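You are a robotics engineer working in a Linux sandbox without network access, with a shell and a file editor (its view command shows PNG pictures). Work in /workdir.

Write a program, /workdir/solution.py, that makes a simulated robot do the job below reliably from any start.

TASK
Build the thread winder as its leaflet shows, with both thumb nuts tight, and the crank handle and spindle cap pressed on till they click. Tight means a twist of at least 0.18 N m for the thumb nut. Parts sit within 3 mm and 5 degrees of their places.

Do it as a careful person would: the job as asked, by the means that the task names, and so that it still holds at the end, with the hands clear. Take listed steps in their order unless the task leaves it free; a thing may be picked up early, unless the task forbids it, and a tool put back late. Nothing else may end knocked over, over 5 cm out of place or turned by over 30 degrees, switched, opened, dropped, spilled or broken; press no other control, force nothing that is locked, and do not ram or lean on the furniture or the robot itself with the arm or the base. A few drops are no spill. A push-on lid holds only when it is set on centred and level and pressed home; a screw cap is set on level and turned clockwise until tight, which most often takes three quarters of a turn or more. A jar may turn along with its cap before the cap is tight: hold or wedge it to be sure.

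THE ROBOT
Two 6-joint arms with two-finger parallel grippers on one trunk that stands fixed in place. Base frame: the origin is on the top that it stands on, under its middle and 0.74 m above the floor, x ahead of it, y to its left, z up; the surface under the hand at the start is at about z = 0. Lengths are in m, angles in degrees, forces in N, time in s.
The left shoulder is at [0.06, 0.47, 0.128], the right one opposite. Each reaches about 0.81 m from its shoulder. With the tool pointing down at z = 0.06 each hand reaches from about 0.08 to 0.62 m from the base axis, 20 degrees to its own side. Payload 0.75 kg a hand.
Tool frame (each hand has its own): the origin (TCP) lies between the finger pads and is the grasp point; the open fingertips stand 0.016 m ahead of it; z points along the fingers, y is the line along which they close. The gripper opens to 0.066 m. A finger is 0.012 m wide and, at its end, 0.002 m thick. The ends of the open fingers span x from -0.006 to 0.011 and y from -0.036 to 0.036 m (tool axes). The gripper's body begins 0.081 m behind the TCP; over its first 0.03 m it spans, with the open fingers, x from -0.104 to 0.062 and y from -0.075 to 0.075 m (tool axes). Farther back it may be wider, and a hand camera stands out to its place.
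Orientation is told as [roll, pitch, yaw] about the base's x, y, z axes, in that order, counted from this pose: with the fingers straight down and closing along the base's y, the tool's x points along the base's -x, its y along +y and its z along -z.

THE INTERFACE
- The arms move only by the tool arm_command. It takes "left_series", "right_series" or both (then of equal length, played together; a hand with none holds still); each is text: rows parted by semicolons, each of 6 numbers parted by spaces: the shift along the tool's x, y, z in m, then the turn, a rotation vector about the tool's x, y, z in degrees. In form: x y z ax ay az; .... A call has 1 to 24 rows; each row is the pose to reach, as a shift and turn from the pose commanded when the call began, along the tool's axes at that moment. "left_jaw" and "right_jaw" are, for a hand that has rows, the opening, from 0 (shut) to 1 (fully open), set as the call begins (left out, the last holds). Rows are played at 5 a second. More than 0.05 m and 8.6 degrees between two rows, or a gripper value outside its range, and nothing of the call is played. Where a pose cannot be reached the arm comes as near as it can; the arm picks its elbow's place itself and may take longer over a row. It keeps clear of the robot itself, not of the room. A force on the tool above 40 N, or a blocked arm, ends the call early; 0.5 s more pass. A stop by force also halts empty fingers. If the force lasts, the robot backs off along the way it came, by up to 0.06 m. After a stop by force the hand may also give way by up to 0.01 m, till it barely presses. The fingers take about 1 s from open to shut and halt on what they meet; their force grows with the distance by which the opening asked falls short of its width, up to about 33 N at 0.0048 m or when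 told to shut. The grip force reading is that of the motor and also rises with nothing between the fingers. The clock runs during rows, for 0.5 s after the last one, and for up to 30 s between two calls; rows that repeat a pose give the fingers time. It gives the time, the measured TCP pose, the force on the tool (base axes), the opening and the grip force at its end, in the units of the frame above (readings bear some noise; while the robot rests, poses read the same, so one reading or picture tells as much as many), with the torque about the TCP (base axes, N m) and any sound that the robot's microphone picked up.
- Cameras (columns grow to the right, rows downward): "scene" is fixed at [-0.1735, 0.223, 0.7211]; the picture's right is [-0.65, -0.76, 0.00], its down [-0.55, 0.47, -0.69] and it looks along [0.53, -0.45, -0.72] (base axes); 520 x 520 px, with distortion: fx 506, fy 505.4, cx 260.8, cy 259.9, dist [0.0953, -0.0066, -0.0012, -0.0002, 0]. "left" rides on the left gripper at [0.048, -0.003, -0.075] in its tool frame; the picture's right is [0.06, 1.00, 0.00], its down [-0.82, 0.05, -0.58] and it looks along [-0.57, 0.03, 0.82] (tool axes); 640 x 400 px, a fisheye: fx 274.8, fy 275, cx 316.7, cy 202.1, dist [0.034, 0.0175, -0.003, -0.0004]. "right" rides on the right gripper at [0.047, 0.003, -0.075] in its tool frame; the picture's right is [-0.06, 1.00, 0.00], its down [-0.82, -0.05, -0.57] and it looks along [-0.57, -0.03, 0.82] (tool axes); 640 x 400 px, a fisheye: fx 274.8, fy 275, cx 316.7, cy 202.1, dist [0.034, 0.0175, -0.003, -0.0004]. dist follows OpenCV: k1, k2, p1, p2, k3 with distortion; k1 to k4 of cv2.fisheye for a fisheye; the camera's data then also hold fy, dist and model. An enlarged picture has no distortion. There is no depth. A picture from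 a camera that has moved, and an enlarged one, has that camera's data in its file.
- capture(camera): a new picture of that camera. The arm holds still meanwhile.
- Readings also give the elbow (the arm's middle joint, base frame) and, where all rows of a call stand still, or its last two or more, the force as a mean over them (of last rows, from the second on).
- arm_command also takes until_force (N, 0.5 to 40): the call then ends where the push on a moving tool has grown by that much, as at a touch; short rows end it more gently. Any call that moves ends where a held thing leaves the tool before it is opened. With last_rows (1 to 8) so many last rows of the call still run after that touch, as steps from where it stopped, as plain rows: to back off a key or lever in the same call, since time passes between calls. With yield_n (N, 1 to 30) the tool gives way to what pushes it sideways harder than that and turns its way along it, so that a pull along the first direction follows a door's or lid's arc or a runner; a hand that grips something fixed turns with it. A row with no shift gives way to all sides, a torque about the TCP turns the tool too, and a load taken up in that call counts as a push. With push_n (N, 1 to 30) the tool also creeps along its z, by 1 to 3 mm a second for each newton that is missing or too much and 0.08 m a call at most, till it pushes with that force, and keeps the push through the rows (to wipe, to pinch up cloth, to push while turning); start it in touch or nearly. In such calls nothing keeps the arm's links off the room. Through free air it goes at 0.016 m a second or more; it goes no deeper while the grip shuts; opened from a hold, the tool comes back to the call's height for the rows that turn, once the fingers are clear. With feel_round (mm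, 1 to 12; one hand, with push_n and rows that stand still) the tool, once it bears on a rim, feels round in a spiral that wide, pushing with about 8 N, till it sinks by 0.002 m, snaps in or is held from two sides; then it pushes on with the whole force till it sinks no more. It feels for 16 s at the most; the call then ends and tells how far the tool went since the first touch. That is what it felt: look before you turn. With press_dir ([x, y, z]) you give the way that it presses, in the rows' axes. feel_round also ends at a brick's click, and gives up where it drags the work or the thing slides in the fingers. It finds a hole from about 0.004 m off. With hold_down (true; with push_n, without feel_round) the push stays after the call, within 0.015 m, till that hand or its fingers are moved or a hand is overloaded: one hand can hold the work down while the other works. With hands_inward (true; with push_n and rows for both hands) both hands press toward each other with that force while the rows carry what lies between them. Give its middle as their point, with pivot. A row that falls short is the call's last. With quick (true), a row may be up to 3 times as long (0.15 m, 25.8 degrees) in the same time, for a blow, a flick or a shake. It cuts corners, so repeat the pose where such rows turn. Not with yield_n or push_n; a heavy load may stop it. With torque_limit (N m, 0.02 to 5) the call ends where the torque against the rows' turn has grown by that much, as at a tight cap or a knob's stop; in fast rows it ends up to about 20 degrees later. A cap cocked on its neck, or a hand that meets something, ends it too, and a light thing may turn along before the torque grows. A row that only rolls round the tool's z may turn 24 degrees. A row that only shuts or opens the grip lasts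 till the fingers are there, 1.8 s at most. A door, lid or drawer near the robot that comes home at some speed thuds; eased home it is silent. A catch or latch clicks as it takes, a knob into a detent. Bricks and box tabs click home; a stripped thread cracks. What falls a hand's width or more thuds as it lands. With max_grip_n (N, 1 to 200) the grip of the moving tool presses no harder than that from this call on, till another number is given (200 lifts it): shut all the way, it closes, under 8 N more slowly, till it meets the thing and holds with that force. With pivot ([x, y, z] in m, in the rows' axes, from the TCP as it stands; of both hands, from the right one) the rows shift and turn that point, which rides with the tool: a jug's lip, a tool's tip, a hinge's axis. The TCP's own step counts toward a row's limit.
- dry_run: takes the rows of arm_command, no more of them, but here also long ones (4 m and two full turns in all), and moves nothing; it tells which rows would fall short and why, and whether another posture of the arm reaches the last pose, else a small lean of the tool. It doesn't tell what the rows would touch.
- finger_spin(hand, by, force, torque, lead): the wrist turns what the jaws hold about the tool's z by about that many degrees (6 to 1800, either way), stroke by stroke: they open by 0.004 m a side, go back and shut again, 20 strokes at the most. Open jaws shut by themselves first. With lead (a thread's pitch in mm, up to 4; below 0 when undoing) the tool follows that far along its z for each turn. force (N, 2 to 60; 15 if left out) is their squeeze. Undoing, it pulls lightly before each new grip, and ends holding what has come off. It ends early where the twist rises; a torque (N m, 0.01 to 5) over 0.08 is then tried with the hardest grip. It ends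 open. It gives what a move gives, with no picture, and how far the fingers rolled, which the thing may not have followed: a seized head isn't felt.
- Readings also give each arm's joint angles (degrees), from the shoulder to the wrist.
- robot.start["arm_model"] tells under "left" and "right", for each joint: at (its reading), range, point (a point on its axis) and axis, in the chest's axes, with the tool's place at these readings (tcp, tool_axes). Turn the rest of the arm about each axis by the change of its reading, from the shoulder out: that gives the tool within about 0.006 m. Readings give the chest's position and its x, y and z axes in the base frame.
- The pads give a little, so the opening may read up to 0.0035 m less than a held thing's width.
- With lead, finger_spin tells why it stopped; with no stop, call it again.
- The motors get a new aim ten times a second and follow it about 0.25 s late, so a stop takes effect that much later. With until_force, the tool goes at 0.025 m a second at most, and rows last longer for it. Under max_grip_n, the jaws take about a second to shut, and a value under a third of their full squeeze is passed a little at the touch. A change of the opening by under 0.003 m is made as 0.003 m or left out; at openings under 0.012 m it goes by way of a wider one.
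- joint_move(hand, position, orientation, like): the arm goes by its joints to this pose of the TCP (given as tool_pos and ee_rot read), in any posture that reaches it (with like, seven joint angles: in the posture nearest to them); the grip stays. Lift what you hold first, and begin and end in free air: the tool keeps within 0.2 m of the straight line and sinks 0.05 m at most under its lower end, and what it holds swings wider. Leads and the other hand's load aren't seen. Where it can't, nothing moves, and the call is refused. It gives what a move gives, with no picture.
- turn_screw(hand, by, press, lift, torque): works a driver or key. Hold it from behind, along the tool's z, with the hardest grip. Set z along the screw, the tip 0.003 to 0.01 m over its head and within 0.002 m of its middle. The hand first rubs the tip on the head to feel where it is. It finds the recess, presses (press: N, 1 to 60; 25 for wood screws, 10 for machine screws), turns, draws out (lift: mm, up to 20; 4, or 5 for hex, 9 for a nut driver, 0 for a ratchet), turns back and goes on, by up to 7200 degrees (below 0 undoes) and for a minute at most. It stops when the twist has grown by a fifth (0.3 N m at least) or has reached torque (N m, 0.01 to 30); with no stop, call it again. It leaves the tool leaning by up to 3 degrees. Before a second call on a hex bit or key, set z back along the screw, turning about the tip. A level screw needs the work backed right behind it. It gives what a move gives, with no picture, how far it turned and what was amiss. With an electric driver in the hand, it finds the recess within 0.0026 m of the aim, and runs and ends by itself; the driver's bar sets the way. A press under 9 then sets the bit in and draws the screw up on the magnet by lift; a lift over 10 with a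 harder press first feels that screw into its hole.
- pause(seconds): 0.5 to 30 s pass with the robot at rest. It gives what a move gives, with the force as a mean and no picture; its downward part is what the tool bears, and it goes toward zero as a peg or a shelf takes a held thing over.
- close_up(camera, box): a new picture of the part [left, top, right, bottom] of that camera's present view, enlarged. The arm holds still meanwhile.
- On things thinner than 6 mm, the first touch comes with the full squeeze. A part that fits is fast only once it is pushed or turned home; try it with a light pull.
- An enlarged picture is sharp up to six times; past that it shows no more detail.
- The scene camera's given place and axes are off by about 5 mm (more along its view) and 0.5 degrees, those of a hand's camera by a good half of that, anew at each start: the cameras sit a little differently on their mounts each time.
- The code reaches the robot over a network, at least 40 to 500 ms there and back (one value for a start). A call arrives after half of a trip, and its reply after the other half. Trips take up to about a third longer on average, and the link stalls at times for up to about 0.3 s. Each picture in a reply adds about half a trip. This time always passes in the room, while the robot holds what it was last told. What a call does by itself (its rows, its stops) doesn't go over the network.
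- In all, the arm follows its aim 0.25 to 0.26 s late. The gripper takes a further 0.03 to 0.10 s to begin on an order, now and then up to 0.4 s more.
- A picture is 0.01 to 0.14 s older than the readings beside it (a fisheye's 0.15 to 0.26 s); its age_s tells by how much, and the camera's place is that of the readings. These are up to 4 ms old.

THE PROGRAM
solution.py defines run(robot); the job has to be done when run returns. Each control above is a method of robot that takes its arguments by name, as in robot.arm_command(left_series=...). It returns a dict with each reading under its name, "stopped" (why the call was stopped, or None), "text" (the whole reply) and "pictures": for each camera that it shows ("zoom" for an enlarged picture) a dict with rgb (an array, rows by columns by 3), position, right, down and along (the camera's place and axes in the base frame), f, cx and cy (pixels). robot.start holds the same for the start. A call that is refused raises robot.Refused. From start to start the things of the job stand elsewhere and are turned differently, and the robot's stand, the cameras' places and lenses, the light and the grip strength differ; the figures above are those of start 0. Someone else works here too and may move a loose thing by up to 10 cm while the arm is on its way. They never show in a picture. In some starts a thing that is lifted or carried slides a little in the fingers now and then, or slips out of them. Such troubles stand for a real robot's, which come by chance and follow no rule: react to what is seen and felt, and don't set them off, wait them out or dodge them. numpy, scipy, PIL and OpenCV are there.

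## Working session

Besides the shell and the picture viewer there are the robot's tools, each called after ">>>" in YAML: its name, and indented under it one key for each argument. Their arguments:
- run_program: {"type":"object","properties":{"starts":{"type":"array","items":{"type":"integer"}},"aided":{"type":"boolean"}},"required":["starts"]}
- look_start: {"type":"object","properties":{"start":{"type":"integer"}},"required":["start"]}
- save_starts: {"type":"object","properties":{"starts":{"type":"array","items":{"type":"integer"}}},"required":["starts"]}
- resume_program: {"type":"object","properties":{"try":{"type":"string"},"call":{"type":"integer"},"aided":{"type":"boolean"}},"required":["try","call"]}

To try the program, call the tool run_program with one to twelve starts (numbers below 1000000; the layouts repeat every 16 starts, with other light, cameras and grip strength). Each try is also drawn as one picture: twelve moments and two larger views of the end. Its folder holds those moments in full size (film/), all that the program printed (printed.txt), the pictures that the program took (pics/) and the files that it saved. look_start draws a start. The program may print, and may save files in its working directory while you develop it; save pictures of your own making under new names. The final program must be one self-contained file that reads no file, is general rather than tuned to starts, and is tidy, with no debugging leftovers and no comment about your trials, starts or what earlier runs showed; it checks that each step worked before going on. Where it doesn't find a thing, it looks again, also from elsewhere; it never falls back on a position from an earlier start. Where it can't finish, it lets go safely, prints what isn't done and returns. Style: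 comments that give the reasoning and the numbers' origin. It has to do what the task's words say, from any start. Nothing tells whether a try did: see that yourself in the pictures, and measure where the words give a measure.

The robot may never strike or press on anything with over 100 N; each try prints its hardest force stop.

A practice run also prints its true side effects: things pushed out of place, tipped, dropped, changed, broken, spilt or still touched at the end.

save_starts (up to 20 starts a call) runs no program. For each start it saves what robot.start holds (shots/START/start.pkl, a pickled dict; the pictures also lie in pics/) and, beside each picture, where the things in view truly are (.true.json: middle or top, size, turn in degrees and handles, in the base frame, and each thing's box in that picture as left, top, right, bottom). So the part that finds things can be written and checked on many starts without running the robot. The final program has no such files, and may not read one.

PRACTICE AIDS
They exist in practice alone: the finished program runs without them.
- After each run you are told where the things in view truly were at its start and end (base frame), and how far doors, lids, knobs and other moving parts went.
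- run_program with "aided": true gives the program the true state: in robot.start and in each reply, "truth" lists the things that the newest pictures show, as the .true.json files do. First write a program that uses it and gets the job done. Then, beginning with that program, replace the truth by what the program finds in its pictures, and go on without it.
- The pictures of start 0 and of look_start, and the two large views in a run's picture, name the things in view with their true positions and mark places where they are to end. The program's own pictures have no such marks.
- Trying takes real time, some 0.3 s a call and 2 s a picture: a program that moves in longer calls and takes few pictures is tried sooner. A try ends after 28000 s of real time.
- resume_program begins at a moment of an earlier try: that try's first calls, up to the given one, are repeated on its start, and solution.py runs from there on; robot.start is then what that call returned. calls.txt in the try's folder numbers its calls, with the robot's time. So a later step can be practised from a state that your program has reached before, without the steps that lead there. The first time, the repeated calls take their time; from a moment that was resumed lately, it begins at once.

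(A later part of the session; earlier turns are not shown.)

```bash
cd /workdir; cat src/a_geometry.py src/b_shapes.py src/c_vision.py
```

```text
"""Builds the thread winder in the order of its leaflet.

The arm's readings are off by degrees, while the bores leave some tenths of a millimetre, so
everything is measured with the hand's camera: edge models of the base and of the parts are fitted
to its pictures. Views of the base calibrate the joints, each part is measured again in the fingers,
and only the last centimetres are driven by the readings.

Lengths are in mm and angles in radians, unless said otherwise; a pose is a 4 x 4 matrix. A part's
origin is the middle of its underside. Sizes were measured in enlarged pictures of the parts.
"""
import cv2
import numpy as np
from numpy.linalg import inv
from scipy.spatial import ConvexHull
from scipy.spatial.transform import Rotation

DEG = np.pi / 180
UP = np.array([0.0, 0.0, 1.0])
DOWN = np.diag([-1.0, 1.0, -1.0])  # the tool's axes at zero roll, pitch and yaw


class Trouble(Exception):
    """A step that could not be done or confirmed."""


# ---------------------------------------------------------------- geometry

def frame(axes=np.eye(3), at=(0, 0, 0)):
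    pose = np.eye(4)
    pose[:3, :3], pose[:3, 3] = axes, at
    return pose


def rot(vector):
    return cv2.Rodrigues(np.asarray(vector, float))[0]


def rotvec(axes):
    return Rotation.from_matrix(axes).as_rotvec()


def twist(vector):
    return frame(rot(vector[3:]), vector[:3])


def untwist(pose):
    return np.r_[pose[:3, 3], rotvec(pose[:3, :3])]


def flat(x=0.0, y=0.0, z=0.0, yaw=0.0):
    return frame(rot([0, 0, yaw]), (x, y, z))


def apply(pose, points):
    return np.asarray(points, float) @ pose[:3, :3].T + pose[:3, 3]


def unit(vectors):
    return vectors / np.maximum(np.linalg.norm(vectors, axis=-1, keepdims=True), 1e-12)


def norm(vector):
    return float(np.linalg.norm(vector))


def yaw_of(pose):
    return np.arctan2(pose[1, 0] - pose[0, 1], pose[0, 0] + pose[1, 1])


def tilt_of(pose):
    return np.arccos(np.clip(pose[2, 2], -1, 1))


def wrap(angle, period=2 * np.pi):
    return (angle + period / 2) % period - period / 2


def nearest_rotation(matrix):
    u, _, vt = np.linalg.svd(matrix)
    return u @ vt


def ring(count, radius=1.0, z=0.0):
    angles = np.arange(count) * 2 * np.pi / count
    return np.c_[radius * np.cos(angles), radius * np.sin(angles), np.full(count, float(z))]


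def corners(xs, ys, zs):
    return [(x, y, z) for x in xs for y in ys for z in zs]


def hull(points):
    """A convex solid, as rows (normal, offset) of its bounding planes."""
    planes = ConvexHull(np.asarray(points, float)).equations
    return planes[np.unique(planes.round(6), axis=0, return_index=True)[1]]


def drum(x, y, radius, z0, z1):
    """A standing cylinder as a twelve-sided solid of about the same section."""
    sides = ring(12)
    return np.r_[np.c_[sides, -sides @ [x, y, 0] - 0.985 * radius], [[0, 0, 1, -z1], [0, 0, -1, z0]]]


def moved(solid, pose):
    normals = solid[:, :3] @ pose[:3, :3].T
    return np.c_[normals, solid[:, 3] - normals @ pose[:3, 3]]


def hidden(points, eye, solid, margin):
    """Whether the sight lines from the points to the eye cross the solid, grown by the margin."""
    a = points @ solid[:, :3].T + solid[:, 3] - margin
    b = solid[:, :3] @ eye + solid[:, 3] - margin
    cross = a / np.where(a == b, 1e-9, a - b)
    enter = np.where((a > 0) & (b <= 0), cross, 0).max(1)
    leave = np.where((a <= 0) & (b > 0), cross, 1).min(1)
    return ~((a > 0) & (b > 0)).any(1) & (enter < leave)


# ---------------------------------------------------------------- shapes

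class Shape:
    """The edges that a thing shows, the solids that hide what is behind it, and its bulk.

    Edges are sharp creases, the outlines of turned walls and the outlines of rounded ribs. The bulk
    is a cloud of points with a radius each, which the gripper has to keep clear of.
    """

    def __init__(self):
        self.creases = np.zeros((0, 13))  # point, tangent, the two faces' normals, own solid
        self.ribs = np.zeros((0, 11))  # point on the axis, tangent, outward, radius, own solid
        self.walls = []  # x, y, lower radius and height, upper radius and height, own solid
        self.solids = []
        self.bulk = np.zeros((0, 4))

    def crease(self, points, tangents, face_a, face_b):
        columns = [np.broadcast_to(c, points.shape) for c in (points, tangents, face_a, face_b)]
        self.creases = np.r_[self.creases, np.c_[(*columns, np.full(len(points), len(self.solids)))]]
        return self

    def line(self, a, b, face_a, face_b, count):
        a, b = np.array(a, float), np.array(b, float)
        return self.crease(np.linspace(a, b, 2 * count + 1)[1::2], unit(b - a), face_a, face_b)

    def rib(self, a, b, radius, outward, count):
        a, b = np.array(a, float), np.array(b, float)
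        rest = np.r_[unit(b - a), unit(np.array(outward, float)), radius, len(self.solids)]
        self.ribs = np.r_[self.ribs, np.c_[np.linspace(a, b, 2 * count + 1)[1::2], np.tile(rest, (count, 1))]]
        return self

    def circle(self, radius, z, x=0.0, y=0.0, faces=((0, 1), (0, 1))):
        out = ring(24 if radius < 6.5 else 40)
        return self.crease(out * radius + (x, y, z), np.cross(UP, out), *[out * r + UP * h for r, h in faces])

    def lathe(self, profile, x=0.0, y=0.0, smooth=()):
        """A turned piece; its profile (radius, height) runs from the foot up and in over the top."""
        profile = np.array(profile, float)
        steps = unit(np.diff(profile, axis=0))
        faces = np.r_[[[0, -1]], np.c_[steps[:, 1], -steps[:, 0]], [[0, 1]]]
        for i, (radius, z) in enumerate(profile):
            if i not in smooth:
                self.circle(radius, z, x, y, faces[i:i + 2])
        for a, b in zip(profile[:-1], profile[1:]):
            if b[1] - a[1] > 1.9:
                self.walls.append((x, y, *a, *b, len(self.solids)))
        return self.round_solid(profile[:, 0].max(), profile[0, 1], profile[-1, 1], x, y)

    def round_solid(self, radius, z0, z1, x=0.0, y=0.0):
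        self.solids.append(drum(x, y, radius, z0, z1))
        for z in np.linspace(z1, z0, int((z1 - z0) / 7) + 2):
            if radius < 4.5:
                points = np.array([[x, y, z, radius]])
            else:
                count = int(radius * 0.9) + 6
                points = np.c_[ring(count, radius, z) + (x, y, 0), np.zeros(count)]
            self.bulk = np.r_[self.bulk, points]
        return self

    def box_solid(self, xs, ys, zs):
        self.solids.append(hull(corners(xs, ys, zs)))
        top = np.array(corners(*[np.linspace(a, b, int((b - a) / 7) + 2) for a, b in (xs, ys)], zs[1:]))
        self.bulk = np.r_[self.bulk, np.c_[top, np.zeros(len(top))]]
        return self

    def rounded_box(self, xs, ys, zs, radius, pitch):
        (x0, x1), (y0, y1), (z0, z1) = [(a + radius, b - radius) for a, b in (xs, ys, zs)]
        for z, up in ((z0, -1), (z1, 1)):
            for side, x, y in ((-1, x0, y0), (1, x1, y1)):
                self.rib((x0, y, z), (x1, y, z), radius, (0, side, up), int((x1 - x0) / pitch))
                self.rib((x, y0, z), (x, y1, z), radius, (side, 0, up), int((y1 - y0) / pitch))
        return self.box_solid(*[(a + radius / 2, b - radius / 2) for a, b in (xs, ys, zs)])

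    def bore(self, radius, z):
        """The mouth of a bore, with its 1 mm chamfer."""
        return self.circle(radius + 1, z).circle(radius, z - 1)

    def teeth(self, count):
        """The top outline of a 12 mm thick gear of module 3, with a tooth on the x axis."""
        pitch = 1.5 * count
        flank = np.array([(pitch - 3.75, 2.05, 12), (pitch, 1.73, 12), (pitch + 2.4, 0.62, 12)])
        tooth = np.r_[flank * (1, -1, 1), flank[::-1]]
        outline = np.concatenate([apply(flat(yaw=k * 2 * np.pi / count), tooth) for k in range(count)])
        for a, b in zip(outline, np.roll(outline, -1, 0)):
            self.line(a, b, UP, UP, 2 if norm(b - a) > 2.5 else 1)
        self.round_solid(pitch + 2.4, 0, 11.9)
        self.solids[-1] = drum(0, 0, pitch, 0, 11.9)
        return self

    def edges(self, eye, others=()):
        """Points and tangents of the edges seen from the eye, past the other solids."""
        c, r = self.creases, self.ribs
        sight = unit(eye - c[:, :3])
        facing = np.maximum((sight * c[:, 6:9]).sum(1), (sight * c[:, 9:12]).sum(1)) > 0.03
        found = [c[facing][:, [0, 1, 2, 3, 4, 5, 12]]]
        aside = unit(np.cross(r[:, 3:6], eye - r[:, :3]))
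        lean = (aside * r[:, 6:9]).sum(1)
        rims = r[:, :3] + aside * (np.sign(lean) * r[:, 9])[:, None]
        found.append(np.c_[rims, r[:, 3:6], r[:, 10]][abs(lean) > 0.7071])
        for x, y, r0, z0, r1, z1, own in self.walls:
            dx, dy = eye[0] - x, eye[1] - y
            cosine = (r0 + (r1 - r0) / (z1 - z0) * (eye[2] - z0)) / max(np.hypot(dx, dy), 1e-6)
            count = int(np.clip((z1 - z0) / 1.5, 3, 16))
            for side in (-1, 1) if abs(cosine) < 0.9 else ():
                angle = np.arctan2(dy, dx) + side * np.arccos(cosine)
                a, b = [np.array([x + k * np.cos(angle), y + k * np.sin(angle), z]) for k, z in ((r0, z0), (r1, z1))]
                rest = np.tile(np.r_[unit(b - a), own], (count, 1))
                found.append(np.c_[np.linspace(a, b, 2 * count + 1)[1::2], rest])
        found = np.concatenate(found)
        for k, solid in enumerate(self.solids):
            found = found[(found[:, 6] == k) | ~hidden(found[:, :3], eye, solid, -0.1)]
        for solid in others:
            found = found[~hidden(found[:, :3], eye, solid, 0.8)]
        return found[:, :3], found[:, 3:6]


# The base's pins by the part that each takes: x, y, radius and height of the tip. Its plate's top is at 16.
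PINS = {"stud A": (-137.1, 0.35, 2.94, 52.25), "stud B": (58.0, 0.35, 2.94, 52.25),
        "red gear": (-82.8, 0.35, 4.0, 32.0), "white gear": (-22.27, 0.35, 4.0, 32.0),
        "green gear": (20.18, 0.35, 4.0, 32.0), "thread guide": (90.65, -41.72, 3.0, 30.1),
        "tension disc": (132.85, -35.68, 3.0, 42.05), "spool": (125.2, 30.9, 4.03, 65.5)}


def base_shape():
    shape = Shape().rounded_box((-155, 155), (-59.85, 59.85), (7, 16), 1.5, 4.2)
    for name, (x, y, radius, top) in PINS.items():
        chamfer = 1.0
        if name.endswith("gear"):
            shape.lathe([(8.8, 16), (8.8, 17.8)], x, y)
            chamfer = 1.18
        shape.lathe([(radius, 16), (radius, top - chamfer), (radius - chamfer, top)], x, y, smooth=[0])
    return shape


def bridge_shape():
    shape = Shape()
    for z, up in ((0, -UP), (7.8, UP)):
        for side in (-1, 1):
            shape.line((-109.5, 21 * side, z), (109.5, 21 * side, z), up, (0, side, 0), 60)
            shape.line((109.5 * side, -21, z), (109.5 * side, 21, z), up, (side, 0, 0), 16)
    for x, radius in ((-97.55, 3.55), (-43.25, 10.1), (59.75, 11.1), (97.55, 3.55)):
        shape.circle(radius, 7.8, x)
    return shape.box_solid((-109.5, 109.5), (-21, 21), (0, 7.8))


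def nut_shape():
    """A twelve-sided wheel, 26 across its flats, on a boss."""
    shape = Shape().lathe([(7.1, 0), (7.1, 4)], smooth=[1]).circle(3.2, 13)
    for k in range(12):
        turn, half = rot([0, 0, k * np.pi / 6]), np.tan(np.pi / 12)
        for r, z, a, b in ((13, 4.6, (0.7, 0, -0.7), (1, 0, 0)), (13, 12.4, (1, 0, 0), (0.7, 0, 0.7)),
                           (12.4, 13, (0.7, 0, 0.7), UP)):
            shape.line(turn @ (r, -r * half, z), turn @ (r, r * half, z), turn @ a, turn @ b, 4)
    return shape.round_solid(13.2, 4, 13)


def guide_shape():
    """A brass foot with a wire, and on that a twelve-sided eye which faces along x."""
    shape = Shape().lathe([(8.9, 0), (8.9, 15.5), (8.9, 20.5), (5.95, 23.5)])
    shape.lathe([(1.95, 23.5), (1.95, 52.5)], smooth=[0, 1])
    middle, spokes = 61.25 * UP, ring(12)[:, ::-1]
    for u, v in zip(spokes, np.roll(spokes, 1, 0)):
        for outward in (u + v, -u - v, (1, 0, 0), (-1, 0, 0)):
            shape.rib(middle + 6.93 * u, middle + 6.93 * v, 1.9, outward, 4)
        shape.solids.append(hull([middle + (6.93 + r) * spoke + (x, 0, 0) for spoke in (u, v) for r, x, _ in ring(8, 1.75)]))
    shape.bulk = np.r_[shape.bulk, np.c_[middle + 6.93 * spokes, np.full(12, 2)]]
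    return shape


def crank_shape():
    """The origin is under the hub; the arm and the knob lie toward -x."""
    shape = Shape().lathe([(12, 0), (12, 10.3), (12, 14.1), (10.8, 15.3)])
    shape.lathe([(6, 9), (9, 13.8), (9, 33.5), (6, 37.7)], -40.2, smooth=[2])
    return shape.rounded_box((-46.2, -8), (-7, 7), (0, 8.9), 1.7, 2.0)


def tube_shape(radius, height, bore):
    profile = [(radius - 0.6, 0), (radius, 0.6), (radius, height - 0.6), (radius - 0.6, height)]
    return Shape().bore(bore, height).lathe(profile, smooth=[0])


def finger_shape(gap):
    """The fingers in the tool's frame: wedges whose tips lie off its axis, toward the camera."""
    shape = Shape()
    for side in (-1, 1):
        def corner(back, near, outer):
            return (10.5 + 0.196 * back if near else 0.5 - 0.363 * back,
                    side * (gap / 2 + (1.64 + 0.452 * back if outer else 0.102 * back)), 16 - back)
        inward = (0, -side, 0)
        shape.line(corner(0, 0, 0), corner(0, 1, 0), inward, UP, 14)
        shape.line(corner(0, 1, 0), corner(0, 1, 1), (1, 0, 0), UP, 3)
        shape.line(corner(1, 0, 0), corner(40, 0, 0), inward, (-1, 0, 0), 25)
        shape.line(corner(1, 1, 1), corner(35, 1, 1), (1, 0, 0.3), (0, side, 0), 25)
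        shape.line(corner(1, 1, 0), corner(40, 1, 0), (1, 0, 0.3), inward, 12)
        shape.solids.append(hull([corner(b, n, o) for b in (0, 62) for n in (0, 1) for o in (0, 1)]))
        shape.solids.append(hull(corners((-25, 31), (side * (gap / 2 + 6), side * (gap / 2 + 32)), (-44, -81))))
    return shape


def leaflet_shape():
    """An A3 card that stands on its long edge and leans back, toward +x, at 64 degrees."""
    shape, slope = Shape(), np.array([np.cos(64 * DEG), 0, np.sin(64 * DEG)])
    face, left = np.cross(slope, (0, 1, 0)), np.array([0, 210, 0])
    shape.line(-left, left, face, face, 60)
    for corner in (left, -left):
        shape.line(corner, corner + 90 * slope, face, face, 15)
    sheet = [k * left + s * slope for k in np.linspace(-1, 1, 36) for s in np.arange(0, 298, 11)]
    shape.bulk = np.c_[sheet, np.zeros(len(sheet))]
    shape.solids.append(hull([k * left + p for k in (-1, 1) for p in (0 * slope, 297 * slope, (260, 0, 0))]))
    return shape


class Grip:
    """A way to hold a part: its width there, and how high above its underside the fingertips end.

    across is the turn between the directions, from its y on, along which the fingers may close;
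    x is where along the part they do so.
    """

    def __init__(self, width, tips, across=15, x=0.0):
        self.width, self.tips, self.across, self.x = width, tips, across * DEG, x
        self.opening = min(width + 18, 66)


class Kind:
    """What is known of one kind of thing.

    patch: colour, height, half length and half width of its top face (a disc has no length).
    period: the turn, in degrees, after which it looks the same; 0 if it is round.
    lies: how high above the table it lies while it is loose.
    """

    def __init__(self, name, shape, patch=None, period=0, *grips, count=1, lies=0):
        self.name, self.shape, self.patch, self.period, self.grips = name, shape, patch, period * DEG, grips
        self.count, self.lies, self.height = count, lies, shape.bulk[:, 2].max()


# Large and distinct things come first: once found, they explain what might be taken for a small one.
KINDS = {kind.name: kind for kind in (
    Kind("base", base_shape(), ("blue", 16, 155, 60), 360),
    Kind("leaflet", leaflet_shape(), ("pale", 0, 210, 0), 360),
    Kind("bridge", bridge_shape(), ("pale", 8, 109, 21), 360, Grip(42, 0.5, 180), lies=10),
    Kind("red gear", Shape().teeth(24).lathe([(9.45, 12), (9.45, 39.8), (8.25, 41)])
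         .lathe([(6, 41), (6, 50.8), (4.8, 52)]), ("red", 12, 0, 36), 15, Grip(18.9, 22)),
    Kind("white gear", Shape().circle(4.3, 12).teeth(16), ("pale", 12, 0, 24), 22.5, Grip(52.8, 3, 22.5)),
    Kind("green gear", Shape().teeth(12).lathe([(10.45, 12), (10.45, 26)])
         .lathe([(6, 26), (6, 97.8), (4.8, 99)]), ("green", 12, 0, 18), 30, Grip(12, 33)),
    Kind("spool", Shape().lathe([(17, 4), (18.6, 6), (18.6, 87.8)], smooth=[0]).bore(4.35, 92)
         .lathe([(12.7, 87.8), (12.7, 92)]), ("yellow", 92, 0, 12.7), 0, Grip(37.2, 55)),
    Kind("core", tube_shape(13.4, 62, 6.3), ("yellow", 62, 0, 13.4), 0, Grip(26.8, 32)),
    Kind("crank", crank_shape(), ("black", 15, 0, 12), 360, Grip(24, 3, 180), Grip(18, 18, x=-40.2)),
    Kind("cap", Shape().lathe([(10.95, 0), (10.95, 9), (10.95, 12), (8, 15)]), ("green", 12, 0, 11), 0, Grip(21.9, 3)),
    Kind("thumb nut", nut_shape(), ("yellow", 13, 0, 13), 30, Grip(26, 3, 30), count=2),
    Kind("thread guide", guide_shape(), ("yellow", 20, 0, 9), 180, Grip(17.8, 6)),
    Kind("tension disc", Shape().bore(3.3, 9).lathe([(14.95, 0), (14.95, 8), (4.3, 9)], smooth=[2]),
         ("pale", 8, 0, 15), 0, Grip(29.9, 2), count=2),
    Kind("sleeve", tube_shape(7.95, 17.1, 3.25), ("black", 17, 0, 8), 0, Grip(15.9, 5), count=2),
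    Kind("rest", Shape().box_solid((-78, -60), (-32, 32), (-10, 0)).box_solid((60, 78), (-32, 32), (-10, 0)),
         count=0))}  # the two sticks under the bridge, which stay when that is taken


class Thing:
    def __init__(self, kind, pose, fitted=False):
        self.kind, self.pose, self.fitted = kind, pose, fitted

    def solids(self):
        return [moved(solid, self.pose) for solid in self.kind.shape.solids]

    def bulk(self):
        return np.c_[apply(self.pose, self.kind.shape.bulk[:, :3]), self.kind.shape.bulk[:, 3]]


# ---------------------------------------------------------------- fitting shapes to pictures

class View:
    """A picture (the fisheye's own or an enlarged, undistorted part) and the pose of its camera."""

    def __init__(self, picture):
        self.rgb = picture["rgb"]
        self.fisheye = picture["dist"] if picture.get("model") == "fisheye" else None
        self.focal = np.array([picture["f"], picture.get("fy", picture["f"])])
        # Laid over an enlarged picture, the fisheye's own lies 0.37 pixels up and to the left.
        self.centre = np.array([picture["cx"], picture["cy"]]) - (0 if self.fisheye is None else 0.37)
        self.size = np.array(self.rgb.shape[1::-1])
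        axes = nearest_rotation(np.c_[picture["right"], picture["down"], picture["along"]])
        self.pose = frame(axes, 1000 * np.array(picture["position"]))
        self.fingers, self.cache = [], {}  # the solids of the fingers as they stood

    def pixels(self, points):
        """Where points in the camera's frame show."""
        if self.fisheye is None:
            return points[..., :2] / np.maximum(points[..., 2:], 1) * self.focal + self.centre
        radius = np.hypot(points[..., 0], points[..., 1]) + 1e-9
        angle = np.arctan2(radius, points[..., 2])
        bent = angle * np.polyval([*self.fisheye[::-1], 1], angle * angle)
        return points[..., :2] * (bent / radius)[..., None] * self.focal + self.centre

    def project(self, points):
        return self.pixels(apply(inv(self.pose), points))

    def shows(self, pixels):
        inside = ((pixels > 3) & (pixels < self.size - 4)).all(-1)
        if self.fisheye is not None:  # the picture is black outside the lens's circle
            inside &= np.linalg.norm((pixels - self.centre) / self.focal, axis=-1) < 1.1
        return inside

    def smooth(self, sigma):
        """The square root evens out the contrast of dark and bright edges."""
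        if sigma not in self.cache:
            self.cache[sigma] = cv2.GaussianBlur(22 * np.sqrt(self.rgb.astype(np.float32) + 12), (0, 0), sigma)
        return self.cache[sigma]

    def grain(self, sigma):
        """Direction (as a doubled angle) and presence of edges, spread over sigma pixels."""
        if ("grain", sigma) not in self.cache:
            image = self.smooth(0.8 if sigma < 2 else 1.2)
            gx, gy = cv2.Sobel(image, -1, 1, 0, scale=1 / 8), cv2.Sobel(image, -1, 0, 1, scale=1 / 8)
            xx, yy, xy = [np.einsum("ijk,ijk->ij", a, b) for a, b in ((gx, gx), (gy, gy), (gx, gy))]
            field = np.dstack([xx - yy, 2 * xy, xx + yy]) / (xx + yy + 30)[..., None]
            self.cache["grain", sigma] = cv2.GaussianBlur(field, (0, 0), sigma) * sigma ** 0.7
        return self.cache["grain", sigma]


def sample(image, pixels):
    return cv2.remap(image, pixels.astype(np.float32), None, cv2.INTER_LINEAR, borderMode=cv2.BORDER_REPLICATE)


def outline(view, shape, pose, others):
    """The shape's visible edge points, with their pixels and their normals in the picture."""
    back, seen = inv(pose), inv(view.pose) @ pose
    points, tangents = shape.edges(apply(back, view.pose[:3, 3]), [moved(s, back) for s in (*others, *view.fingers)])
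    ahead = apply(seen, points)
    pixels = view.pixels(ahead)
    along = unit(view.pixels(apply(seen, points + 0.1 * tangents)) - pixels)
    keep = view.shows(pixels) & (ahead[:, 2] > 5)
    return points[keep], pixels[keep], np.c_[along[keep, 1], -along[keep, 0]]


def sensitivity(view, pose, points, normals):
    """How far each edge point moves across its edge for a small twist of the shape."""
    seen = inv(view.pose) @ pose
    pixels = view.pixels(apply(seen, points))
    steps = [0.01 * axis for axis in np.eye(3)] + [1e-4 * np.cross(axis, points) for axis in np.eye(3)]
    shifts = [((view.pixels(apply(seen, points + step)) - pixels) * normals).sum(1) for step in steps]
    return np.transpose(shifts) / np.repeat([0.01, 1e-4], 3)


def nearest_edges(view, pixels, normals, reach):
    """Offset and clearness (0 to 1) of the best edge within reach of each point, along its normal."""
    offsets = np.arange(-reach - 1, reach + 1.01, 0.5)
    probes = pixels[:, None] + offsets[:, None] * normals[:, None]
    along = np.c_[-normals[:, 1], normals[:, 0]][:, None]
    profile = sum(sample(view.smooth(0.7), probes + k * along) for k in (-1.2, 0, 1.2)) / 3
    slope = np.linalg.norm(profile[:, 2:] - profile[:, :-2], axis=-1)
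    before, here, after = slope[:, :-2], slope[:, 1:-1], slope[:, 2:]
    clear = np.where((here >= before) & (here > after) & (here > 2), here / (here + 8), 0)
    best = np.arange(len(pixels)), (clear * np.exp(-2 * (offsets[2:-2] / reach) ** 2)).argmax(1)
    bend = np.minimum(before[best] - 2 * here[best] + after[best], -1e-6)
    return np.where(clear[best] > 0, offsets[2:-2][best[1]] + (before[best] - after[best]) / bend / 4, 0), clear[best]


class Fit:
    """A pose, the share of the expected edges that was found there, and how well they fix it."""

    def __init__(self, pose, share=0.0, information=np.zeros((6, 6)), count=0):
        self.pose, self.share, self.information, self.count = pose, share, information, count


def spread(shift, tilt=0.0, yaw=0.0, height=None):
    """Standard deviations for a pose, from mm and degrees."""
    return np.maximum([shift, shift, shift if height is None else height, tilt * DEG, tilt * DEG, yaw * DEG], 1e-5)


def refine(shape, pose, views, doubt, others=(), prior=None, reaches=(6, 4, 2.5, 2)):
    """Robust least squares of the distances to the nearest edges, with the prior pose as a soft tie."""
    prior = pose if prior is None else prior
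    for reach in reaches:
        rows = []
        for view in views:
            points, pixels, normals = outline(view, shape, pose, others)
            if len(points):
                rows.append(np.c_[sensitivity(view, pose, points, normals),
                                  np.transpose(nearest_edges(view, pixels, normals, reach))])
        if not rows:
            return Fit(pose)
        rows = np.concatenate(rows)
        moves, offsets, clear = rows[:, :6], rows[:, 6], rows[:, 7]
        pull, step = untwist(inv(prior) @ pose) / doubt ** 2, np.zeros(6)
        for _ in range(5):
            weights = clear / (1 + (4 * (offsets - moves @ step) / reach) ** 2) / (reach / 2) ** 2
            information = moves.T @ (moves * weights[:, None])
            step = np.linalg.solve(information + np.diag(doubt ** -2), moves.T @ (weights * offsets) - pull)
        pose = pose @ twist(step)
    return Fit(pose, np.mean((abs(offsets - moves @ step) < 0.8) & (clear > 0.25)), information, len(rows))


def search(shape, pose, views, doubt, others=(), seed=0):
    """A random search, from blurred to sharp, for the pose whose edges lie best on the pictures'."""
    random = np.random.default_rng(seed)
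    seen, speed = [], np.full(6, 1e-9)
    for view in views:
        points, _, normals = outline(view, shape, pose, others)
        some = random.permutation(len(points))[:200]
        if len(some) > 8:
            n = normals[some]
            seen.append((view, points[some], np.c_[n[:, 0] ** 2 - n[:, 1] ** 2, 2 * n.prod(1), np.full(len(n), 0.3)]))
            speed = np.maximum(speed, np.sqrt((sensitivity(view, pose, points[some], n) ** 2).mean(0)))
    if not seen:
        return pose
    trials = np.r_[np.zeros((1, 6)), random.normal(size=(1200, 6)) * doubt]
    for blur in [b for b in (12, 6, 3) if b < norm(speed * doubt) / 3] + [1.5]:
        for narrowing in (0.8, 0.4):
            turns, scores = Rotation.from_rotvec(trials[:, 3:]).as_matrix(), 0
            for view, points, wanted in seen:
                there = inv(view.pose) @ pose
                ahead = points @ (there[:3, :3] @ turns).transpose(0, 2, 1) + apply(there, trials[:, :3])[:, None]
                scores = scores + np.einsum("ijk,jk->i", sample(view.grain(blur), view.pixels(ahead)), wanted)
            best = trials[np.argsort(-scores * np.exp(-0.02 * ((trials / doubt) ** 2).sum(1)))[:30]]
            step = np.minimum(blur * narrowing / speed, 0.4 * doubt)
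            trials = np.r_[best, np.repeat(best, 12, 0) + random.normal(size=(360, 6)) * step]
    return pose @ twist(best[0])


def locate(shape, pose, views, doubt, others=(), enough=0.7, tries=2):
    """The best fit near the pose; further searches only while too few of the edges match."""
    best = Fit(pose)
    for seed in range(tries):
        fit = refine(shape, search(shape, pose, views, doubt, others, seed), views, doubt, others, pose)
        best = max(best, fit, key=lambda f: f.share)
        if best.share >= enough:
            break
    return best
```

```bash
cd /workdir; cat src/d_finder.py src/e_arm.py src/f_hand.py src/g_plan.py
```

```text
# ---------------------------------------------------------------- finding things

CELL = 2.0  # of the top view in which colour patches are sought
TABLE = np.dstack(np.meshgrid(np.arange(-20, 640, CELL), np.arange(-720, 260, CELL), indexing="ij"))


def colours(view):
    """Masks (1 or -1) by colour, from the logarithms of red and blue over green, counted from the table's wood.

    So counted, grey things have about (-0.15, 0.2) unless they are overexposed, and yellow ones
    a sum under -0.3 even in full sun. Under "any" stands the tint itself.
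    """
    if "colours" not in view.cache:
        light = np.log(cv2.GaussianBlur(view.rgb.astype(np.float32), (0, 0), 0.7) + 8)
        tint = np.dstack([light[..., 0] - light[..., 1], light[..., 2] - light[..., 1], light.mean(2)])
        wood = tint[(abs(tint - (0.15, -0.25, 5)) < (0.14, 0.15, 1)).all(2)]
        red, blue, bright = np.moveaxis(tint - (np.median(wood, axis=0) if len(wood) else (0.11, -0.19, 5)), 2, 0)
        grey = (red - blue < -0.22) & (abs(red + blue - 0.05) < 0.15)
        masks = {"blue": (red < -0.24) & (blue > 0.22), "red": (red > 0.3) & (blue > 0.05),
                 "green": (red < -0.35) & (blue < 0.05), "yellow": (red + blue < -0.2) & (red - blue > -0.1),
                 "pale": grey & (bright > -0.15) | (view.rgb.min(2) > 235), "black": grey & (bright < -0.4)}
        view.cache["colours"] = {name: np.float32(2 * mask - 1) for name, mask in masks.items()}
        view.cache["colours"]["any"] = np.float32(np.dstack([red, blue, bright / 2]))
    return view.cache["colours"]


def top_view(views, colour, height):
    """The colour's mask in the plane at that height, from above; 0 where no view shows it."""
    plane, total, weights = np.dstack([TABLE, np.full(TABLE.shape[:2], height)]), 0, 1e-3
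    for view in views:
        if "free" not in view.cache:
            coarse = np.dstack(np.meshgrid(*[np.arange(0, n, 4) + 1.5 for n in view.size])).reshape(-1, 2)
            far = apply(view.pose, 150 * unit(np.c_[(coarse - view.centre) / view.focal, np.ones(len(coarse))]))
            free = ~np.any([hidden(far, view.pose[:3, 3], solid, 1.0) for solid in view.fingers], axis=0)
            view.cache["free"] = cv2.resize(free.reshape(view.size[1] // 4, -1).astype(np.float32), tuple(view.size))
        pixels = view.project(plane)
        # A steep view counts more: less is hidden in it.
        weight = sample(view.cache["free"], pixels) * view.shows(pixels) * unit(view.pose[:3, 3] - plane)[..., 2] ** 6
        total = total + weight[..., None] * np.atleast_3d(sample(colours(view)[colour], pixels))
        weights = weights + weight[..., None]
    return total / weights


def patches(kind, views, least=0.35, any_colour=False):
    """Poses where the views show a patch like the kind's top face, with another colour round it; best first.

    A patch of any colour scores by how much of the tint's spread lies between its face and its rim.
    """
    colour, height, length, width = kind.patch
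    plane = top_view(views, "any" if any_colour else colour, height + kind.lies)
    extent = int((np.hypot(length, width) + 10) / CELL)
    grid = CELL * np.dstack(np.meshgrid(*[np.arange(-extent, extent + 1)] * 2, indexing="ij"))
    yaws = np.arange(0, np.pi, min(0.12, 7 / length)) if length else [0.0]
    if width == 0:  # the leaflet faces the robot, so its foot runs across
        yaws = np.pi / 2 + np.arange(-0.5, 0.5, 0.025)

    def mean(image, *areas):
        kernel = sum(sign * area / area.sum() for sign, area in areas) / 2
        return np.atleast_3d(cv2.filter2D(image, -1, kernel, borderType=cv2.BORDER_CONSTANT))

    scores = []
    for yaw in yaws:
        along, aside = np.moveaxis(grid @ rot([0, 0, yaw])[:2, :2], 2, 0)
        out = np.maximum(abs(along) - length, abs(aside) - width) if length else np.hypot(along, aside) - width
        face, rim = out < -0.5, (out > 2) & (out < 8)
        if width == 0:
            face, rim = [(abs(along) < length) & (abs(aside - middle) < 5) for middle in (-5, 7)]
        step = mean(plane, (1, face), (-1, rim))
        if any_colour:
            variance = mean(plane ** 2, (1, face), (1, rim)) - mean(plane, (1, face), (1, rim)) ** 2
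            step = step ** 2 / (variance.sum(2, keepdims=True) + 0.003)
        scores.append(step.sum(2))
    turn, score = np.argmax(scores, axis=0), np.max(scores, axis=0)
    peaks = np.argwhere((score > least) & (score == cv2.dilate(score, np.ones((9, 9)))))
    found = [(score[i, j], flat(*TABLE[i, j], kind.lies, yaws[turn[i, j]] - (np.pi / 2 if width == 0 else 0)))
             for i, j in peaks]
    return sorted(found, key=lambda f: -f[0])


def identify(kind, pose, views, others=(), shift=2.5, tilt=0.3):
    """Fits the kind near a patch; the patch tells nothing of a turn, or only of half a turn."""
    long = kind.patch[2] > 0
    if long:
        turns, yaw = [0] if kind.name == "leaflet" else [0, np.pi], 3
    else:
        # The guide's thin eye draws a fit in only from close by.
        count = int(np.ceil(kind.period / (15 if kind.name == "thread guide" else 45) / DEG - 0.01)) or 1
        turns, yaw = np.arange(count) * kind.period / count, kind.period / count / DEG / 2
    doubt = spread(2 * shift if long else shift, tilt, yaw, 0.6 * shift + 0.4 * kind.lies)
    fits = [locate(kind.shape, pose @ flat(yaw=turn), views, doubt, others, tries=1 + long) for turn in turns]
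    return max(fits, key=lambda fit: fit.share)


def recognise(views, things, any_colour=False):
    """The things, and with them what the views show of each kind that is still missing.

    A patch's score and the share of matching edges sum to 1.3 to 1.9 for a part, and seldom to
    more than 1.2 for what only looks like it. Without the colour's help, nearly all rests on the edges.
    """
    things, (tries, share, total) = list(things), (9, 0.65, 1.05) if any_colour else (4, 0.47, 1.2)
    for kind in KINDS.values():
        wanted, found = kind.count - sum(thing.kind is kind for thing in things), []
        solids = [solid for thing in things for solid in thing.solids()]
        free = [(score, pose) for score, pose in (patches(kind, views, 0.35, any_colour) if wanted > 0 else ())
                if not any(hidden(pose[None, :3, 3] + UP, pose[:3, 3] + 300 * UP, solid, 0)[0] for solid in solids)]
        for score, pose in free[:wanted + tries]:
            fit = identify(kind, pose, views, solids)
            log("    candidate", kind.name, "%.2f %.2f n %d" % (score, fit.share, fit.count), fit.pose[:3, 3])  # dev
            fresh = all(norm((fit.pose - other)[:2, 3]) > kind.patch[3] for _, other in found)
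            if fresh and fit.share > share and fit.count > 40 and score + fit.share > total:
                found.append((fit.share + score * (not any_colour), fit.pose))
            if sum(merit > 1.5 for merit, _ in found) >= wanted:
                break
        things += [Thing(kind, pose) for _, pose in sorted(found, key=lambda f: -f[0])[:wanted]]
    return things


# ---------------------------------------------------------------- the arm

JOINTS = [0, 1, 3, 4, 5, 6]  # the third of the seven readings is no joint


class Kinematics:
    """The arm's joints as the start's model gives them."""

    def __init__(self, start, side):
        model, chest = start["arm_model"][side], 1000 * np.array(start["chest position"])
        self.zero = DEG * np.array(model["at"])[JOINTS]
        self.limits = DEG * np.array(model["range"])[JOINTS].T
        self.axes = unit(np.array(model["axis"])[JOINTS])
        self.points = 1000 * np.array(model["point"])[JOINTS] + chest
        self.tool = frame(nearest_rotation(np.transpose(model["tool_axes"])), 1000 * np.array(model["tcp"]) + chest)

    def forward(self, joints):
        """The tool's pose and its Jacobian."""
        turn, shift, axes, points = np.eye(3), np.zeros(3), [], []
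        for axis, point, angle in zip(self.axes, self.points, joints - self.zero):
            axes.append(turn @ axis)
            points.append(turn @ point + shift)
            turn = turn @ rot(axis * angle)
            shift = points[-1] - turn @ point
        pose = frame(turn, shift) @ self.tool
        return pose, np.c_[np.cross(axes, pose[:3, 3] - points), axes].T

    def solve(self, goal, joints):
        """The joint angles near the given ones that reach the goal, or None."""
        for _ in range(30):
            pose, jacobian = self.forward(joints)
            error = np.r_[goal[:3, 3] - pose[:3, 3], rotvec(goal[:3, :3] @ pose[:3, :3].T)]
            if norm(error[:3]) < 0.002 and norm(error[3:]) < 1e-5:
                return joints
            step = np.linalg.solve(jacobian, error)
            joints = joints + step / max(1, abs(step).max() / 0.4)
        return None


class Calibration:
    """Joint offsets and the camera's mount, fitted so that all views of the base agree.

    The readings are off by degrees, but nearly all of that is one fixed offset in each joint.
    """

    def __init__(self, kinematics, mount):
        self.kinematics, self.offsets = kinematics, np.zeros(6)
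        self.mount = self.finger_mount = mount
        self.bases, self.sightings = [], []

    def add(self, joints, camera, fit):
        """Takes in the base as fitted from this camera pose."""
        seen = inv(fit.pose) @ camera
        # Neighbouring edge points err alike, hence the factor; 0.3 mm and 0.08 degrees is the arm's play.
        lever = carried(fit.pose, camera)
        doubt = 8 * lever @ inv(fit.information + np.diag(spread(30, 10, 10) ** -2)) @ lever.T
        weight = inv(doubt + np.diag(spread(0.3, 0.08, 0.08) ** 2))
        self.sightings.append((joints, seen, weight, len(self.bases) - 1))
        for _ in range(4):
            self.improve()

    def improve(self):
        # Ties to what is known beforehand: small offsets, the mount as seen at the fingers, and
        # a base that lies flat on the table.
        doubts = np.concatenate([np.full(6, 3 * DEG), spread(0.5, 0.3, 0.3)] + [spread(1e3, 0.05, 1e3, 0.5)] * len(self.bases))
        known = [self.offsets, untwist(inv(self.finger_mount) @ self.mount)]
        known += [untwist(inv(flat(b[0, 3], b[1, 3], 0, yaw_of(b))) @ b) for b in self.bases]
        normal, pull = np.diag(doubts ** -2), -np.concatenate(known) / doubts ** 2
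        for joints, seen, weight, index in self.sightings:
            tool, jacobian = self.kinematics.forward(joints + self.offsets)
            camera, base = tool @ self.mount, self.bases[index]
            error = untwist(inv(camera) @ base @ seen)
            effect = np.zeros((6, len(doubts)))
            effect[:, :6] = carried(frame(at=tool[:3, 3]), camera) @ jacobian
            effect[:, 6:12] = np.eye(6)
            effect[:, 12 + 6 * index:18 + 6 * index] = -carried(base, camera)
            trust = weight / (1 + error @ weight @ error / 20)
            normal += effect.T @ trust @ effect
            pull += effect.T @ trust @ error
        step = np.linalg.solve(normal, pull).reshape(-1, 6)
        self.offsets = self.offsets + step[0]
        self.mount = self.mount @ twist(step[1])
        self.bases = [base @ twist(change) for base, change in zip(self.bases, step[2:])]


def carried(source, target):
    """Turns a small twist of one frame into that of another frame which is fixed to it."""
    between = inv(target) @ source
    matrix = np.kron(np.eye(2), between[:3, :3])
    matrix[:3, 3:] = np.cross(between[:3, 3], between[:3, :3].T).T
    return matrix


class Hand:
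    """The right arm, steered joint by joint, and its camera.

    A joint rests anywhere within the slack of its friction around its aim plus a sag. So each move
    aims past the goal by that slack, and its last row goes back to the middle, where nothing creeps.
    The sag changes with posture and load, and is learnt from where the joints come to rest.
    """

    SLACK = DEG * np.array([0.3, 0.6, 0.42, 0.15, 0.15, 0.2])  # half the gap between rests from either side
    SAG = DEG * np.array([0, 1.0, 0.55, 0, 0, 0])  # the middle of that gap, on average over the table
    STIFFNESS = 1000 * np.array([70, 115, 130, 70, 22, 22])  # N mm a radian, from pressing on the table

    def __init__(self, robot):
        self.robot, self.kinematics = robot, Kinematics(robot.start, "right")
        self.clicks = 0
        self.take(robot.start)
        self.forget_aim()
        self.lens = View(robot.start["pictures"]["right"])
        self.calibration = Calibration(self.kinematics, inv(self.kinematics.forward(self.read)[0]) @ self.lens.pose)

    def take(self, reply):
        """The tool's pose is read more finely than the joints are, so they are worked back from it."""
        axes = Rotation.from_euler("xyz", reply["right_ee_rot"], degrees=True).as_matrix() @ DOWN
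        rough = DEG * np.array(reply["right_joint angles"])[JOINTS]
        fine = self.kinematics.solve(frame(axes, 1000 * np.array(reply["right_tool_pos"])), rough)
        self.read = rough if fine is None else fine
        self.reply, self.gap = reply, 1000 * reply["right_finger_gap"]
        self.twist = -axes[:, 2] @ reply["right_torque"]  # N m against a clockwise roll
        self.clicks += "snap" in str(reply.get("heard"))
        return reply

    def forget_aim(self):
        """Rows count from the robot's own aim, which no reading tells; stops and many grips shift it."""
        self.sag = self.SAG
        self.aim, self.aim_known = self.read - self.sag, False

    @property
    def joints(self):
        return self.read + self.calibration.offsets

    @property
    def pose(self):
        return self.kinematics.forward(self.joints)[0]

    def reach(self, goal, near=None, margin=DEG):
        """Joint angles for the pose, or None. Plans keep off the joints' ends, and off a nearly straight elbow."""
        if near is None:
            dx, dy, _ = apply(goal, (0, 0, -200)) - self.kinematics.points[0]
            bearing = np.arctan2(dy, dx)
            near = np.array([bearing, 0.5, 1.1, 0, 1.6, wrap(bearing - yaw_of(goal @ frame(DOWN)))])
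        joints = self.kinematics.solve(goal, near)
        if joints is None:
            return None
        low, high = self.kinematics.limits + margin * np.array([[3, 3, 8, 3, 3, 3], [-3, -3, -3, -3, -8, -3]])
        read = joints - self.calibration.offsets
        return joints if (read > low).all() and (read < high).all() and joints[2] > low[2] else None

    def play(self, aims, pace=40, **options):
        """Plays joint aims as rows, with more rows between them where a step would be too long."""
        forward, rows, last = self.kinematics.forward, [], self.aim
        for aim in aims:
            speeds = np.array([forward(joints)[1] @ (aim - last) for joints in np.linspace(last, aim, 5)])
            count = int(np.linalg.norm(speeds.reshape(-1, 2, 3) / [[pace], [7.4 * DEG]], axis=2).max()) + 1
            rows += list(np.linspace(last, aim, count + 1)[1:])
            last = aim
        for part in np.array_split(rows, (len(rows) + 23) // 24):
            back = inv(forward(self.aim)[0])
            steps = [untwist(back @ forward(aim)[0]) / np.repeat([1000, DEG], 3) for aim in part]
            self.take(self.robot.arm_command(right_series="; ".join(" ".join(f"{v:.6f}" for v in s) for s in steps), **options))
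            self.aim = part[-1]
            log("      play", len(part), "t", self.reply["time_s"], "F", self.reply["right_contact_force"], "gap %.1f" % self.gap, "off", (self.read - self.aim - self.sag) / DEG, self.reply["stopped"] or "", *extra(self.reply))  # dev
            if self.reply["stopped"] or "out of reach" in self.reply["text"]:
                self.forget_aim()
                return False
        return True

    def swing(self, pose):
        """Goes by the joints to a pose as it is read; the aim is then known for certain."""
        angles = Rotation.from_matrix(pose[:3, :3] @ DOWN).as_euler("xyz", degrees=True)
        self.take(self.robot.joint_move(hand="right", position=list(pose[:3, 3] / 1000), orientation=list(angles),
                                        like=self.reply["right_joint angles"]))
        aim = self.kinematics.solve(pose, self.read)
        self.aim, self.aim_known = self.read - self.sag if aim is None else aim, True
        self.rest()

    def follow(self, path, learn=True, **options):
        """Moves through the joint angles of the path."""
        aims, last = [], self.joints
        for joints in path:
            way = np.sign(joints - last) * (abs(joints - last) > 0.06 * DEG)
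            middle = joints - self.calibration.offsets - self.sag
            aims.append(middle + way * self.SLACK)
            last = joints
        done = self.play(aims + [aims[-1], middle], **options)
        miss = path[-1] - self.joints
        if done and learn and abs(miss).max() < 2 * DEG:
            self.sag = self.sag - 0.3 * miss * abs(way)
        return done

    def through(self, poses):
        path = [self.joints]
        for pose in poses:
            path.append(self.reach(pose, path[-1], 0))
            if path[-1] is None:
                raise Trouble("a pose on the way is out of reach")
        return path[1:]

    def line(self, goal, step=12, **options):
        """Moves the tool straight to the pose."""
        start = self.pose
        change = untwist(inv(start) @ goal)
        shares = np.linspace(0, 1, int(max(norm(change[:3]) / step, norm(change[3:]) / (7 * DEG))) + 2)[1:]
        return self.follow(self.through([start @ twist(share * change) for share in shares]), **options)

    def error(self, goal, points):
        """How far the worst of these points of the tool is from its place; height counts a third."""
        return np.linalg.norm((apply(self.pose, points) - apply(goal, points)) * (1, 1, 1 / 3), axis=1).max()

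    def settle(self, goal, points, within, tries=5, learn=True):
        """Moves to the pose again and again, until the points lie within that of their places; gives the error."""
        going = self.line(goal, learn=learn)
        trace = [self.error(goal, points)]  # dev
        for _ in range(tries):
            if not going or self.error(goal, points) < within:
                break
            going = self.line(goal)
            trace.append(self.error(goal, points))  # dev
        log("    settle", np.array(trace), "sag", self.sag / DEG)  # dev
        return self.error(goal, points)

    def press(self, goal, force):
        """Aims at the pose with a downward force on top; aiming deeper instead would push sideways too."""
        joints = self.through([goal])[0]
        aim = joints - self.calibration.offsets - self.sag - force * self.kinematics.forward(joints)[1][2] / self.STIFFNESS
        return self.play([aim, aim], pace=3)

    def jaws(self, gap, **options):
        self.play([self.aim], right_jaw=min(gap / 66, 1), **options)
        return self.gap

    def roll(self, poses, gap):
        """Sets the fingers and gives them 0.6 s, then rolls through the poses; the wrist stays wound up."""
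        path = self.through(poses)
        way = np.sign(path[-1][5] - self.joints[5]) * np.eye(6)[5]
        aims = [joints - self.calibration.offsets - self.sag + way * self.SLACK for joints in path]
        if gap is None:
            return self.play(aims)
        return self.play([self.aim] * 3 + aims, right_jaw=gap / 66)

    def rest(self):
        self.take(self.robot.pause(seconds=0.5))

    def box(self, points, least=90):
        """A square part of the camera's picture that holds the points."""
        self.lens.pose = self.pose @ self.calibration.mount
        pixels = self.lens.project(np.asarray(points))
        half = np.clip(np.ptp(pixels, axis=0).max() / 2 + 8, least, 180)
        middle = np.clip((pixels.min(0) + pixels.max(0)) / 2, np.array([60, 0]) + half, np.array([580, 400]) - half)
        return [int(v) for v in np.r_[middle - half, middle + half]]

    def look(self, *boxes):
        """Enlarged pictures (the whole one for None); taken again if a joint slipped meanwhile."""
        for _ in range(3):
            before = self.pose
            views = [View(self.robot.close_up(camera="right", box=box)["pictures"]["zoom"] if box else
                          self.robot.capture(camera="right")["pictures"]["right"]) for box in boxes]
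            self.rest()
            if self.error(before, [(0, 0, 60)]) < 0.5:
                break
            log("    look again", self.error(before, [(0, 0, 60)]))  # dev
        for view in views:
            view.pose = self.pose @ self.calibration.mount
            view.fingers = [moved(solid, self.pose) for solid in finger_shape(self.gap).solids]
        return views


# ---------------------------------------------------------------- planning

PAD = 4.5  # the middle of the pads lies this far off the tool's axis, toward the camera
BODY = [corners((-104, 62), (-75, 75), (-81, -111)),  # as the robot's data give it
        corners((30, 68), (-22, 22), (-62, -100)),  # the camera
        corners((-55, 55), (-55, 55), (-111, -245))]  # the wrist


class Room:
    """Tells how far the gripper, and what it holds, stay from the things, the table and the robot itself.

    The robot's own limits are from dry runs: the first joint stops at 76.7 degrees and the elbow at
    161, a slim outline of the gripper is kept out of an eight-sided block about the arm's foot, and
    the camera's mast stands at the origin.
    """

    MAST = np.array([(0, 0, z, 50) for z in range(0, 400, 15)])

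    def __init__(self, hand, things, gap, load=()):
        self.hand, self.bulk = hand, np.concatenate([thing.bulk() for thing in things] + [self.MAST])
        solids = finger_shape(gap).solids + [hull(box) for box in BODY] + list(load)
        self.planes, self.starts = np.concatenate(solids), np.cumsum([0] + [len(solid) for solid in solids[:-1]])
        self.outline = corners((-25, 31), (-68, 68), [-83]) + corners((-102, -60, 50), (-21, 21), [-81])
        for back in range(0, 91, 15):
            side = gap / 2 - 1 + 0.3 * back
            self.outline += corners((2.8 - 0.36 * back, 2.8 + 0.28 * back), (-side, side), [16 - back])

    def own(self, joints):
        """The robot goes by the aim, not by where the arm truly is."""
        kinematics, aim = self.hand.kinematics, joints - self.hand.calibration.offsets - self.hand.sag
        x, y, z = abs(apply(kinematics.forward(aim)[0], self.outline) - kinematics.points[0] * (1, 1, 0)).T
        foot = np.max([x - 114, y - 103, (x + y) / np.sqrt(2) - 120, z - 92.4], axis=0).min()
        return min(foot, 400 * (76.3 * DEG - aim[0]), 200 * (160.5 * DEG - aim[2]))

    def at(self, joints, floor=-np.inf):
        """What lies wholly under the floor does not count."""
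        tool = self.hand.kinematics.forward(joints)[0]
        near = (self.bulk[:, 2] > floor) & (np.hypot(*(self.bulk[:, :2] - tool[:2, 3]).T) < 260)
        points = apply(inv(tool), self.bulk[near, :3])
        distances = np.maximum.reduceat(points @ self.planes[:, :3].T + self.planes[:, 3], self.starts, axis=1)
        things = (distances.min(1) - self.bulk[near, 3]).min(initial=99)
        return min(things, apply(tool, np.concatenate(BODY))[:, 2].min(), self.own(joints))

    def ease(self, floor, tool, *aways):
        """The room on the straight ways between the poses, up to the 14 mm that are plenty."""
        joints = self.hand.reach(tool)
        ends = [None if joints is None else self.hand.reach(away, joints) for away in aways]
        if any(end is None for end in ends):
            return -99
        steps = [joints] + [step for end in ends for step in np.linspace(end, joints, 3, False)]
        # A wrist near the end of its roll and a nearly straight elbow leave little for corrections.
        strain = 0.3 * abs(joints[5]) + 0.1 * max(0, abs(joints[5]) / DEG - 150) + 0.1 * max(0, 35 - joints[2] / DEG)
        return min(14, *[self.at(step, floor) for step in steps]) - strain


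def posed(x, y, z, pitch=0, yaw=0):
    """A pose of the tool, with the angles in degrees."""
    return frame(rot([0, 0, yaw * DEG]) @ rot([0, pitch * DEG, 0]) @ DOWN, (x, y, z))


def lifted(pose, by):
    return flat(z=by) @ pose


def backed(tool, by):
    return tool @ flat(z=-by)


class Grasp:
    """The tool's pose on a part; a positive pitch leans the body toward the camera's side."""

    def __init__(self, kind, grip, yaw, pitch):
        axes = rot([0, 0, yaw]) @ rot([0, -pitch, 0]) @ DOWN
        depth = np.clip((kind.height - grip.tips) / 2, 3, 8)
        tool = frame(axes, (grip.x, 0, 0) - axes @ (PAD, 0, 16 - depth))
        self.tool = lifted(tool, grip.tips - apply(tool, [(0, 0, 16), (11, 0, 16)])[:, 2].min())
        self.grip, self.hover = grip, max(45, kind.height - grip.tips + 15)

    def ease(self, room, part, rise):
        """The room for coming at the part in that pose along the tool, and for lifting it."""
        tool = part @ self.tool
        return room.ease(part[2, 3] + self.grip.tips - 1, tool, backed(tool, self.hover), *[lifted(tool, rise)][:rise > 0])


def raised(hand, joints, level):
    """The same pose at that height, drawn in toward the shoulder as far as the reach asks."""
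    pose = hand.kinematics.forward(joints)[0]
    inward = np.r_[unit((hand.kinematics.points[0] - pose[:3, 3])[:2]), 0]
    for shift in range(0, 240, 12):
        found = hand.reach(frame(at=shift * inward + UP * max(level - pose[2, 3], 0)) @ pose, joints)
        if found is not None:
            return found
    return joints


def between(a, b, step=2.5 * DEG):
    """Joint angles from a to b; the wrist's joints swing things less than the arm's do."""
    return np.linspace(a, b, int(abs((b - a) * (1, 1, 1, 0.4, 0.4, 0.4)).max() / step) + 2)[1:]


def route(hand, room, goal, least=0):
    """Up, across and down to the goal's joint angles, no higher than it takes to pass with room to spare."""
    start, ways = hand.joints, []
    low = min(hand.kinematics.forward(joints)[0][2, 3] for joints in (start, goal))
    ends = room.at(start), room.at(goal)
    for rise in [r for r in (0, 20, 45, 75, 110, 150) if r >= least]:
        way = [start, raised(hand, start, low + rise), raised(hand, goal, low + rise), goal]
        steps = np.concatenate([between(a, b) for a, b in zip(way[:-1], way[1:])])
        places = np.array([hand.kinematics.forward(joints)[0][:3, 3] for joints in (start, *steps, goal)])
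        # 18 mm are wanted on the way, and less only close to an end that has less itself.
        wanted = np.min([0.8 * end + 0.15 * np.linalg.norm(places[1:-1] - place, axis=1)
                         for end, place in zip(ends, places[[0, -1]])], axis=0)
        ways.append((min(np.array([room.at(joints) for joints in steps]) - np.minimum(wanted, 18)), way))
        if ways[-1][0] >= 0:
            break
    spare, way = max(ways, key=lambda w: w[0])
    log("    route rise", rise, "spare %.1f" % spare, "ends", np.array(ends))  # dev
    return way[1:]
```

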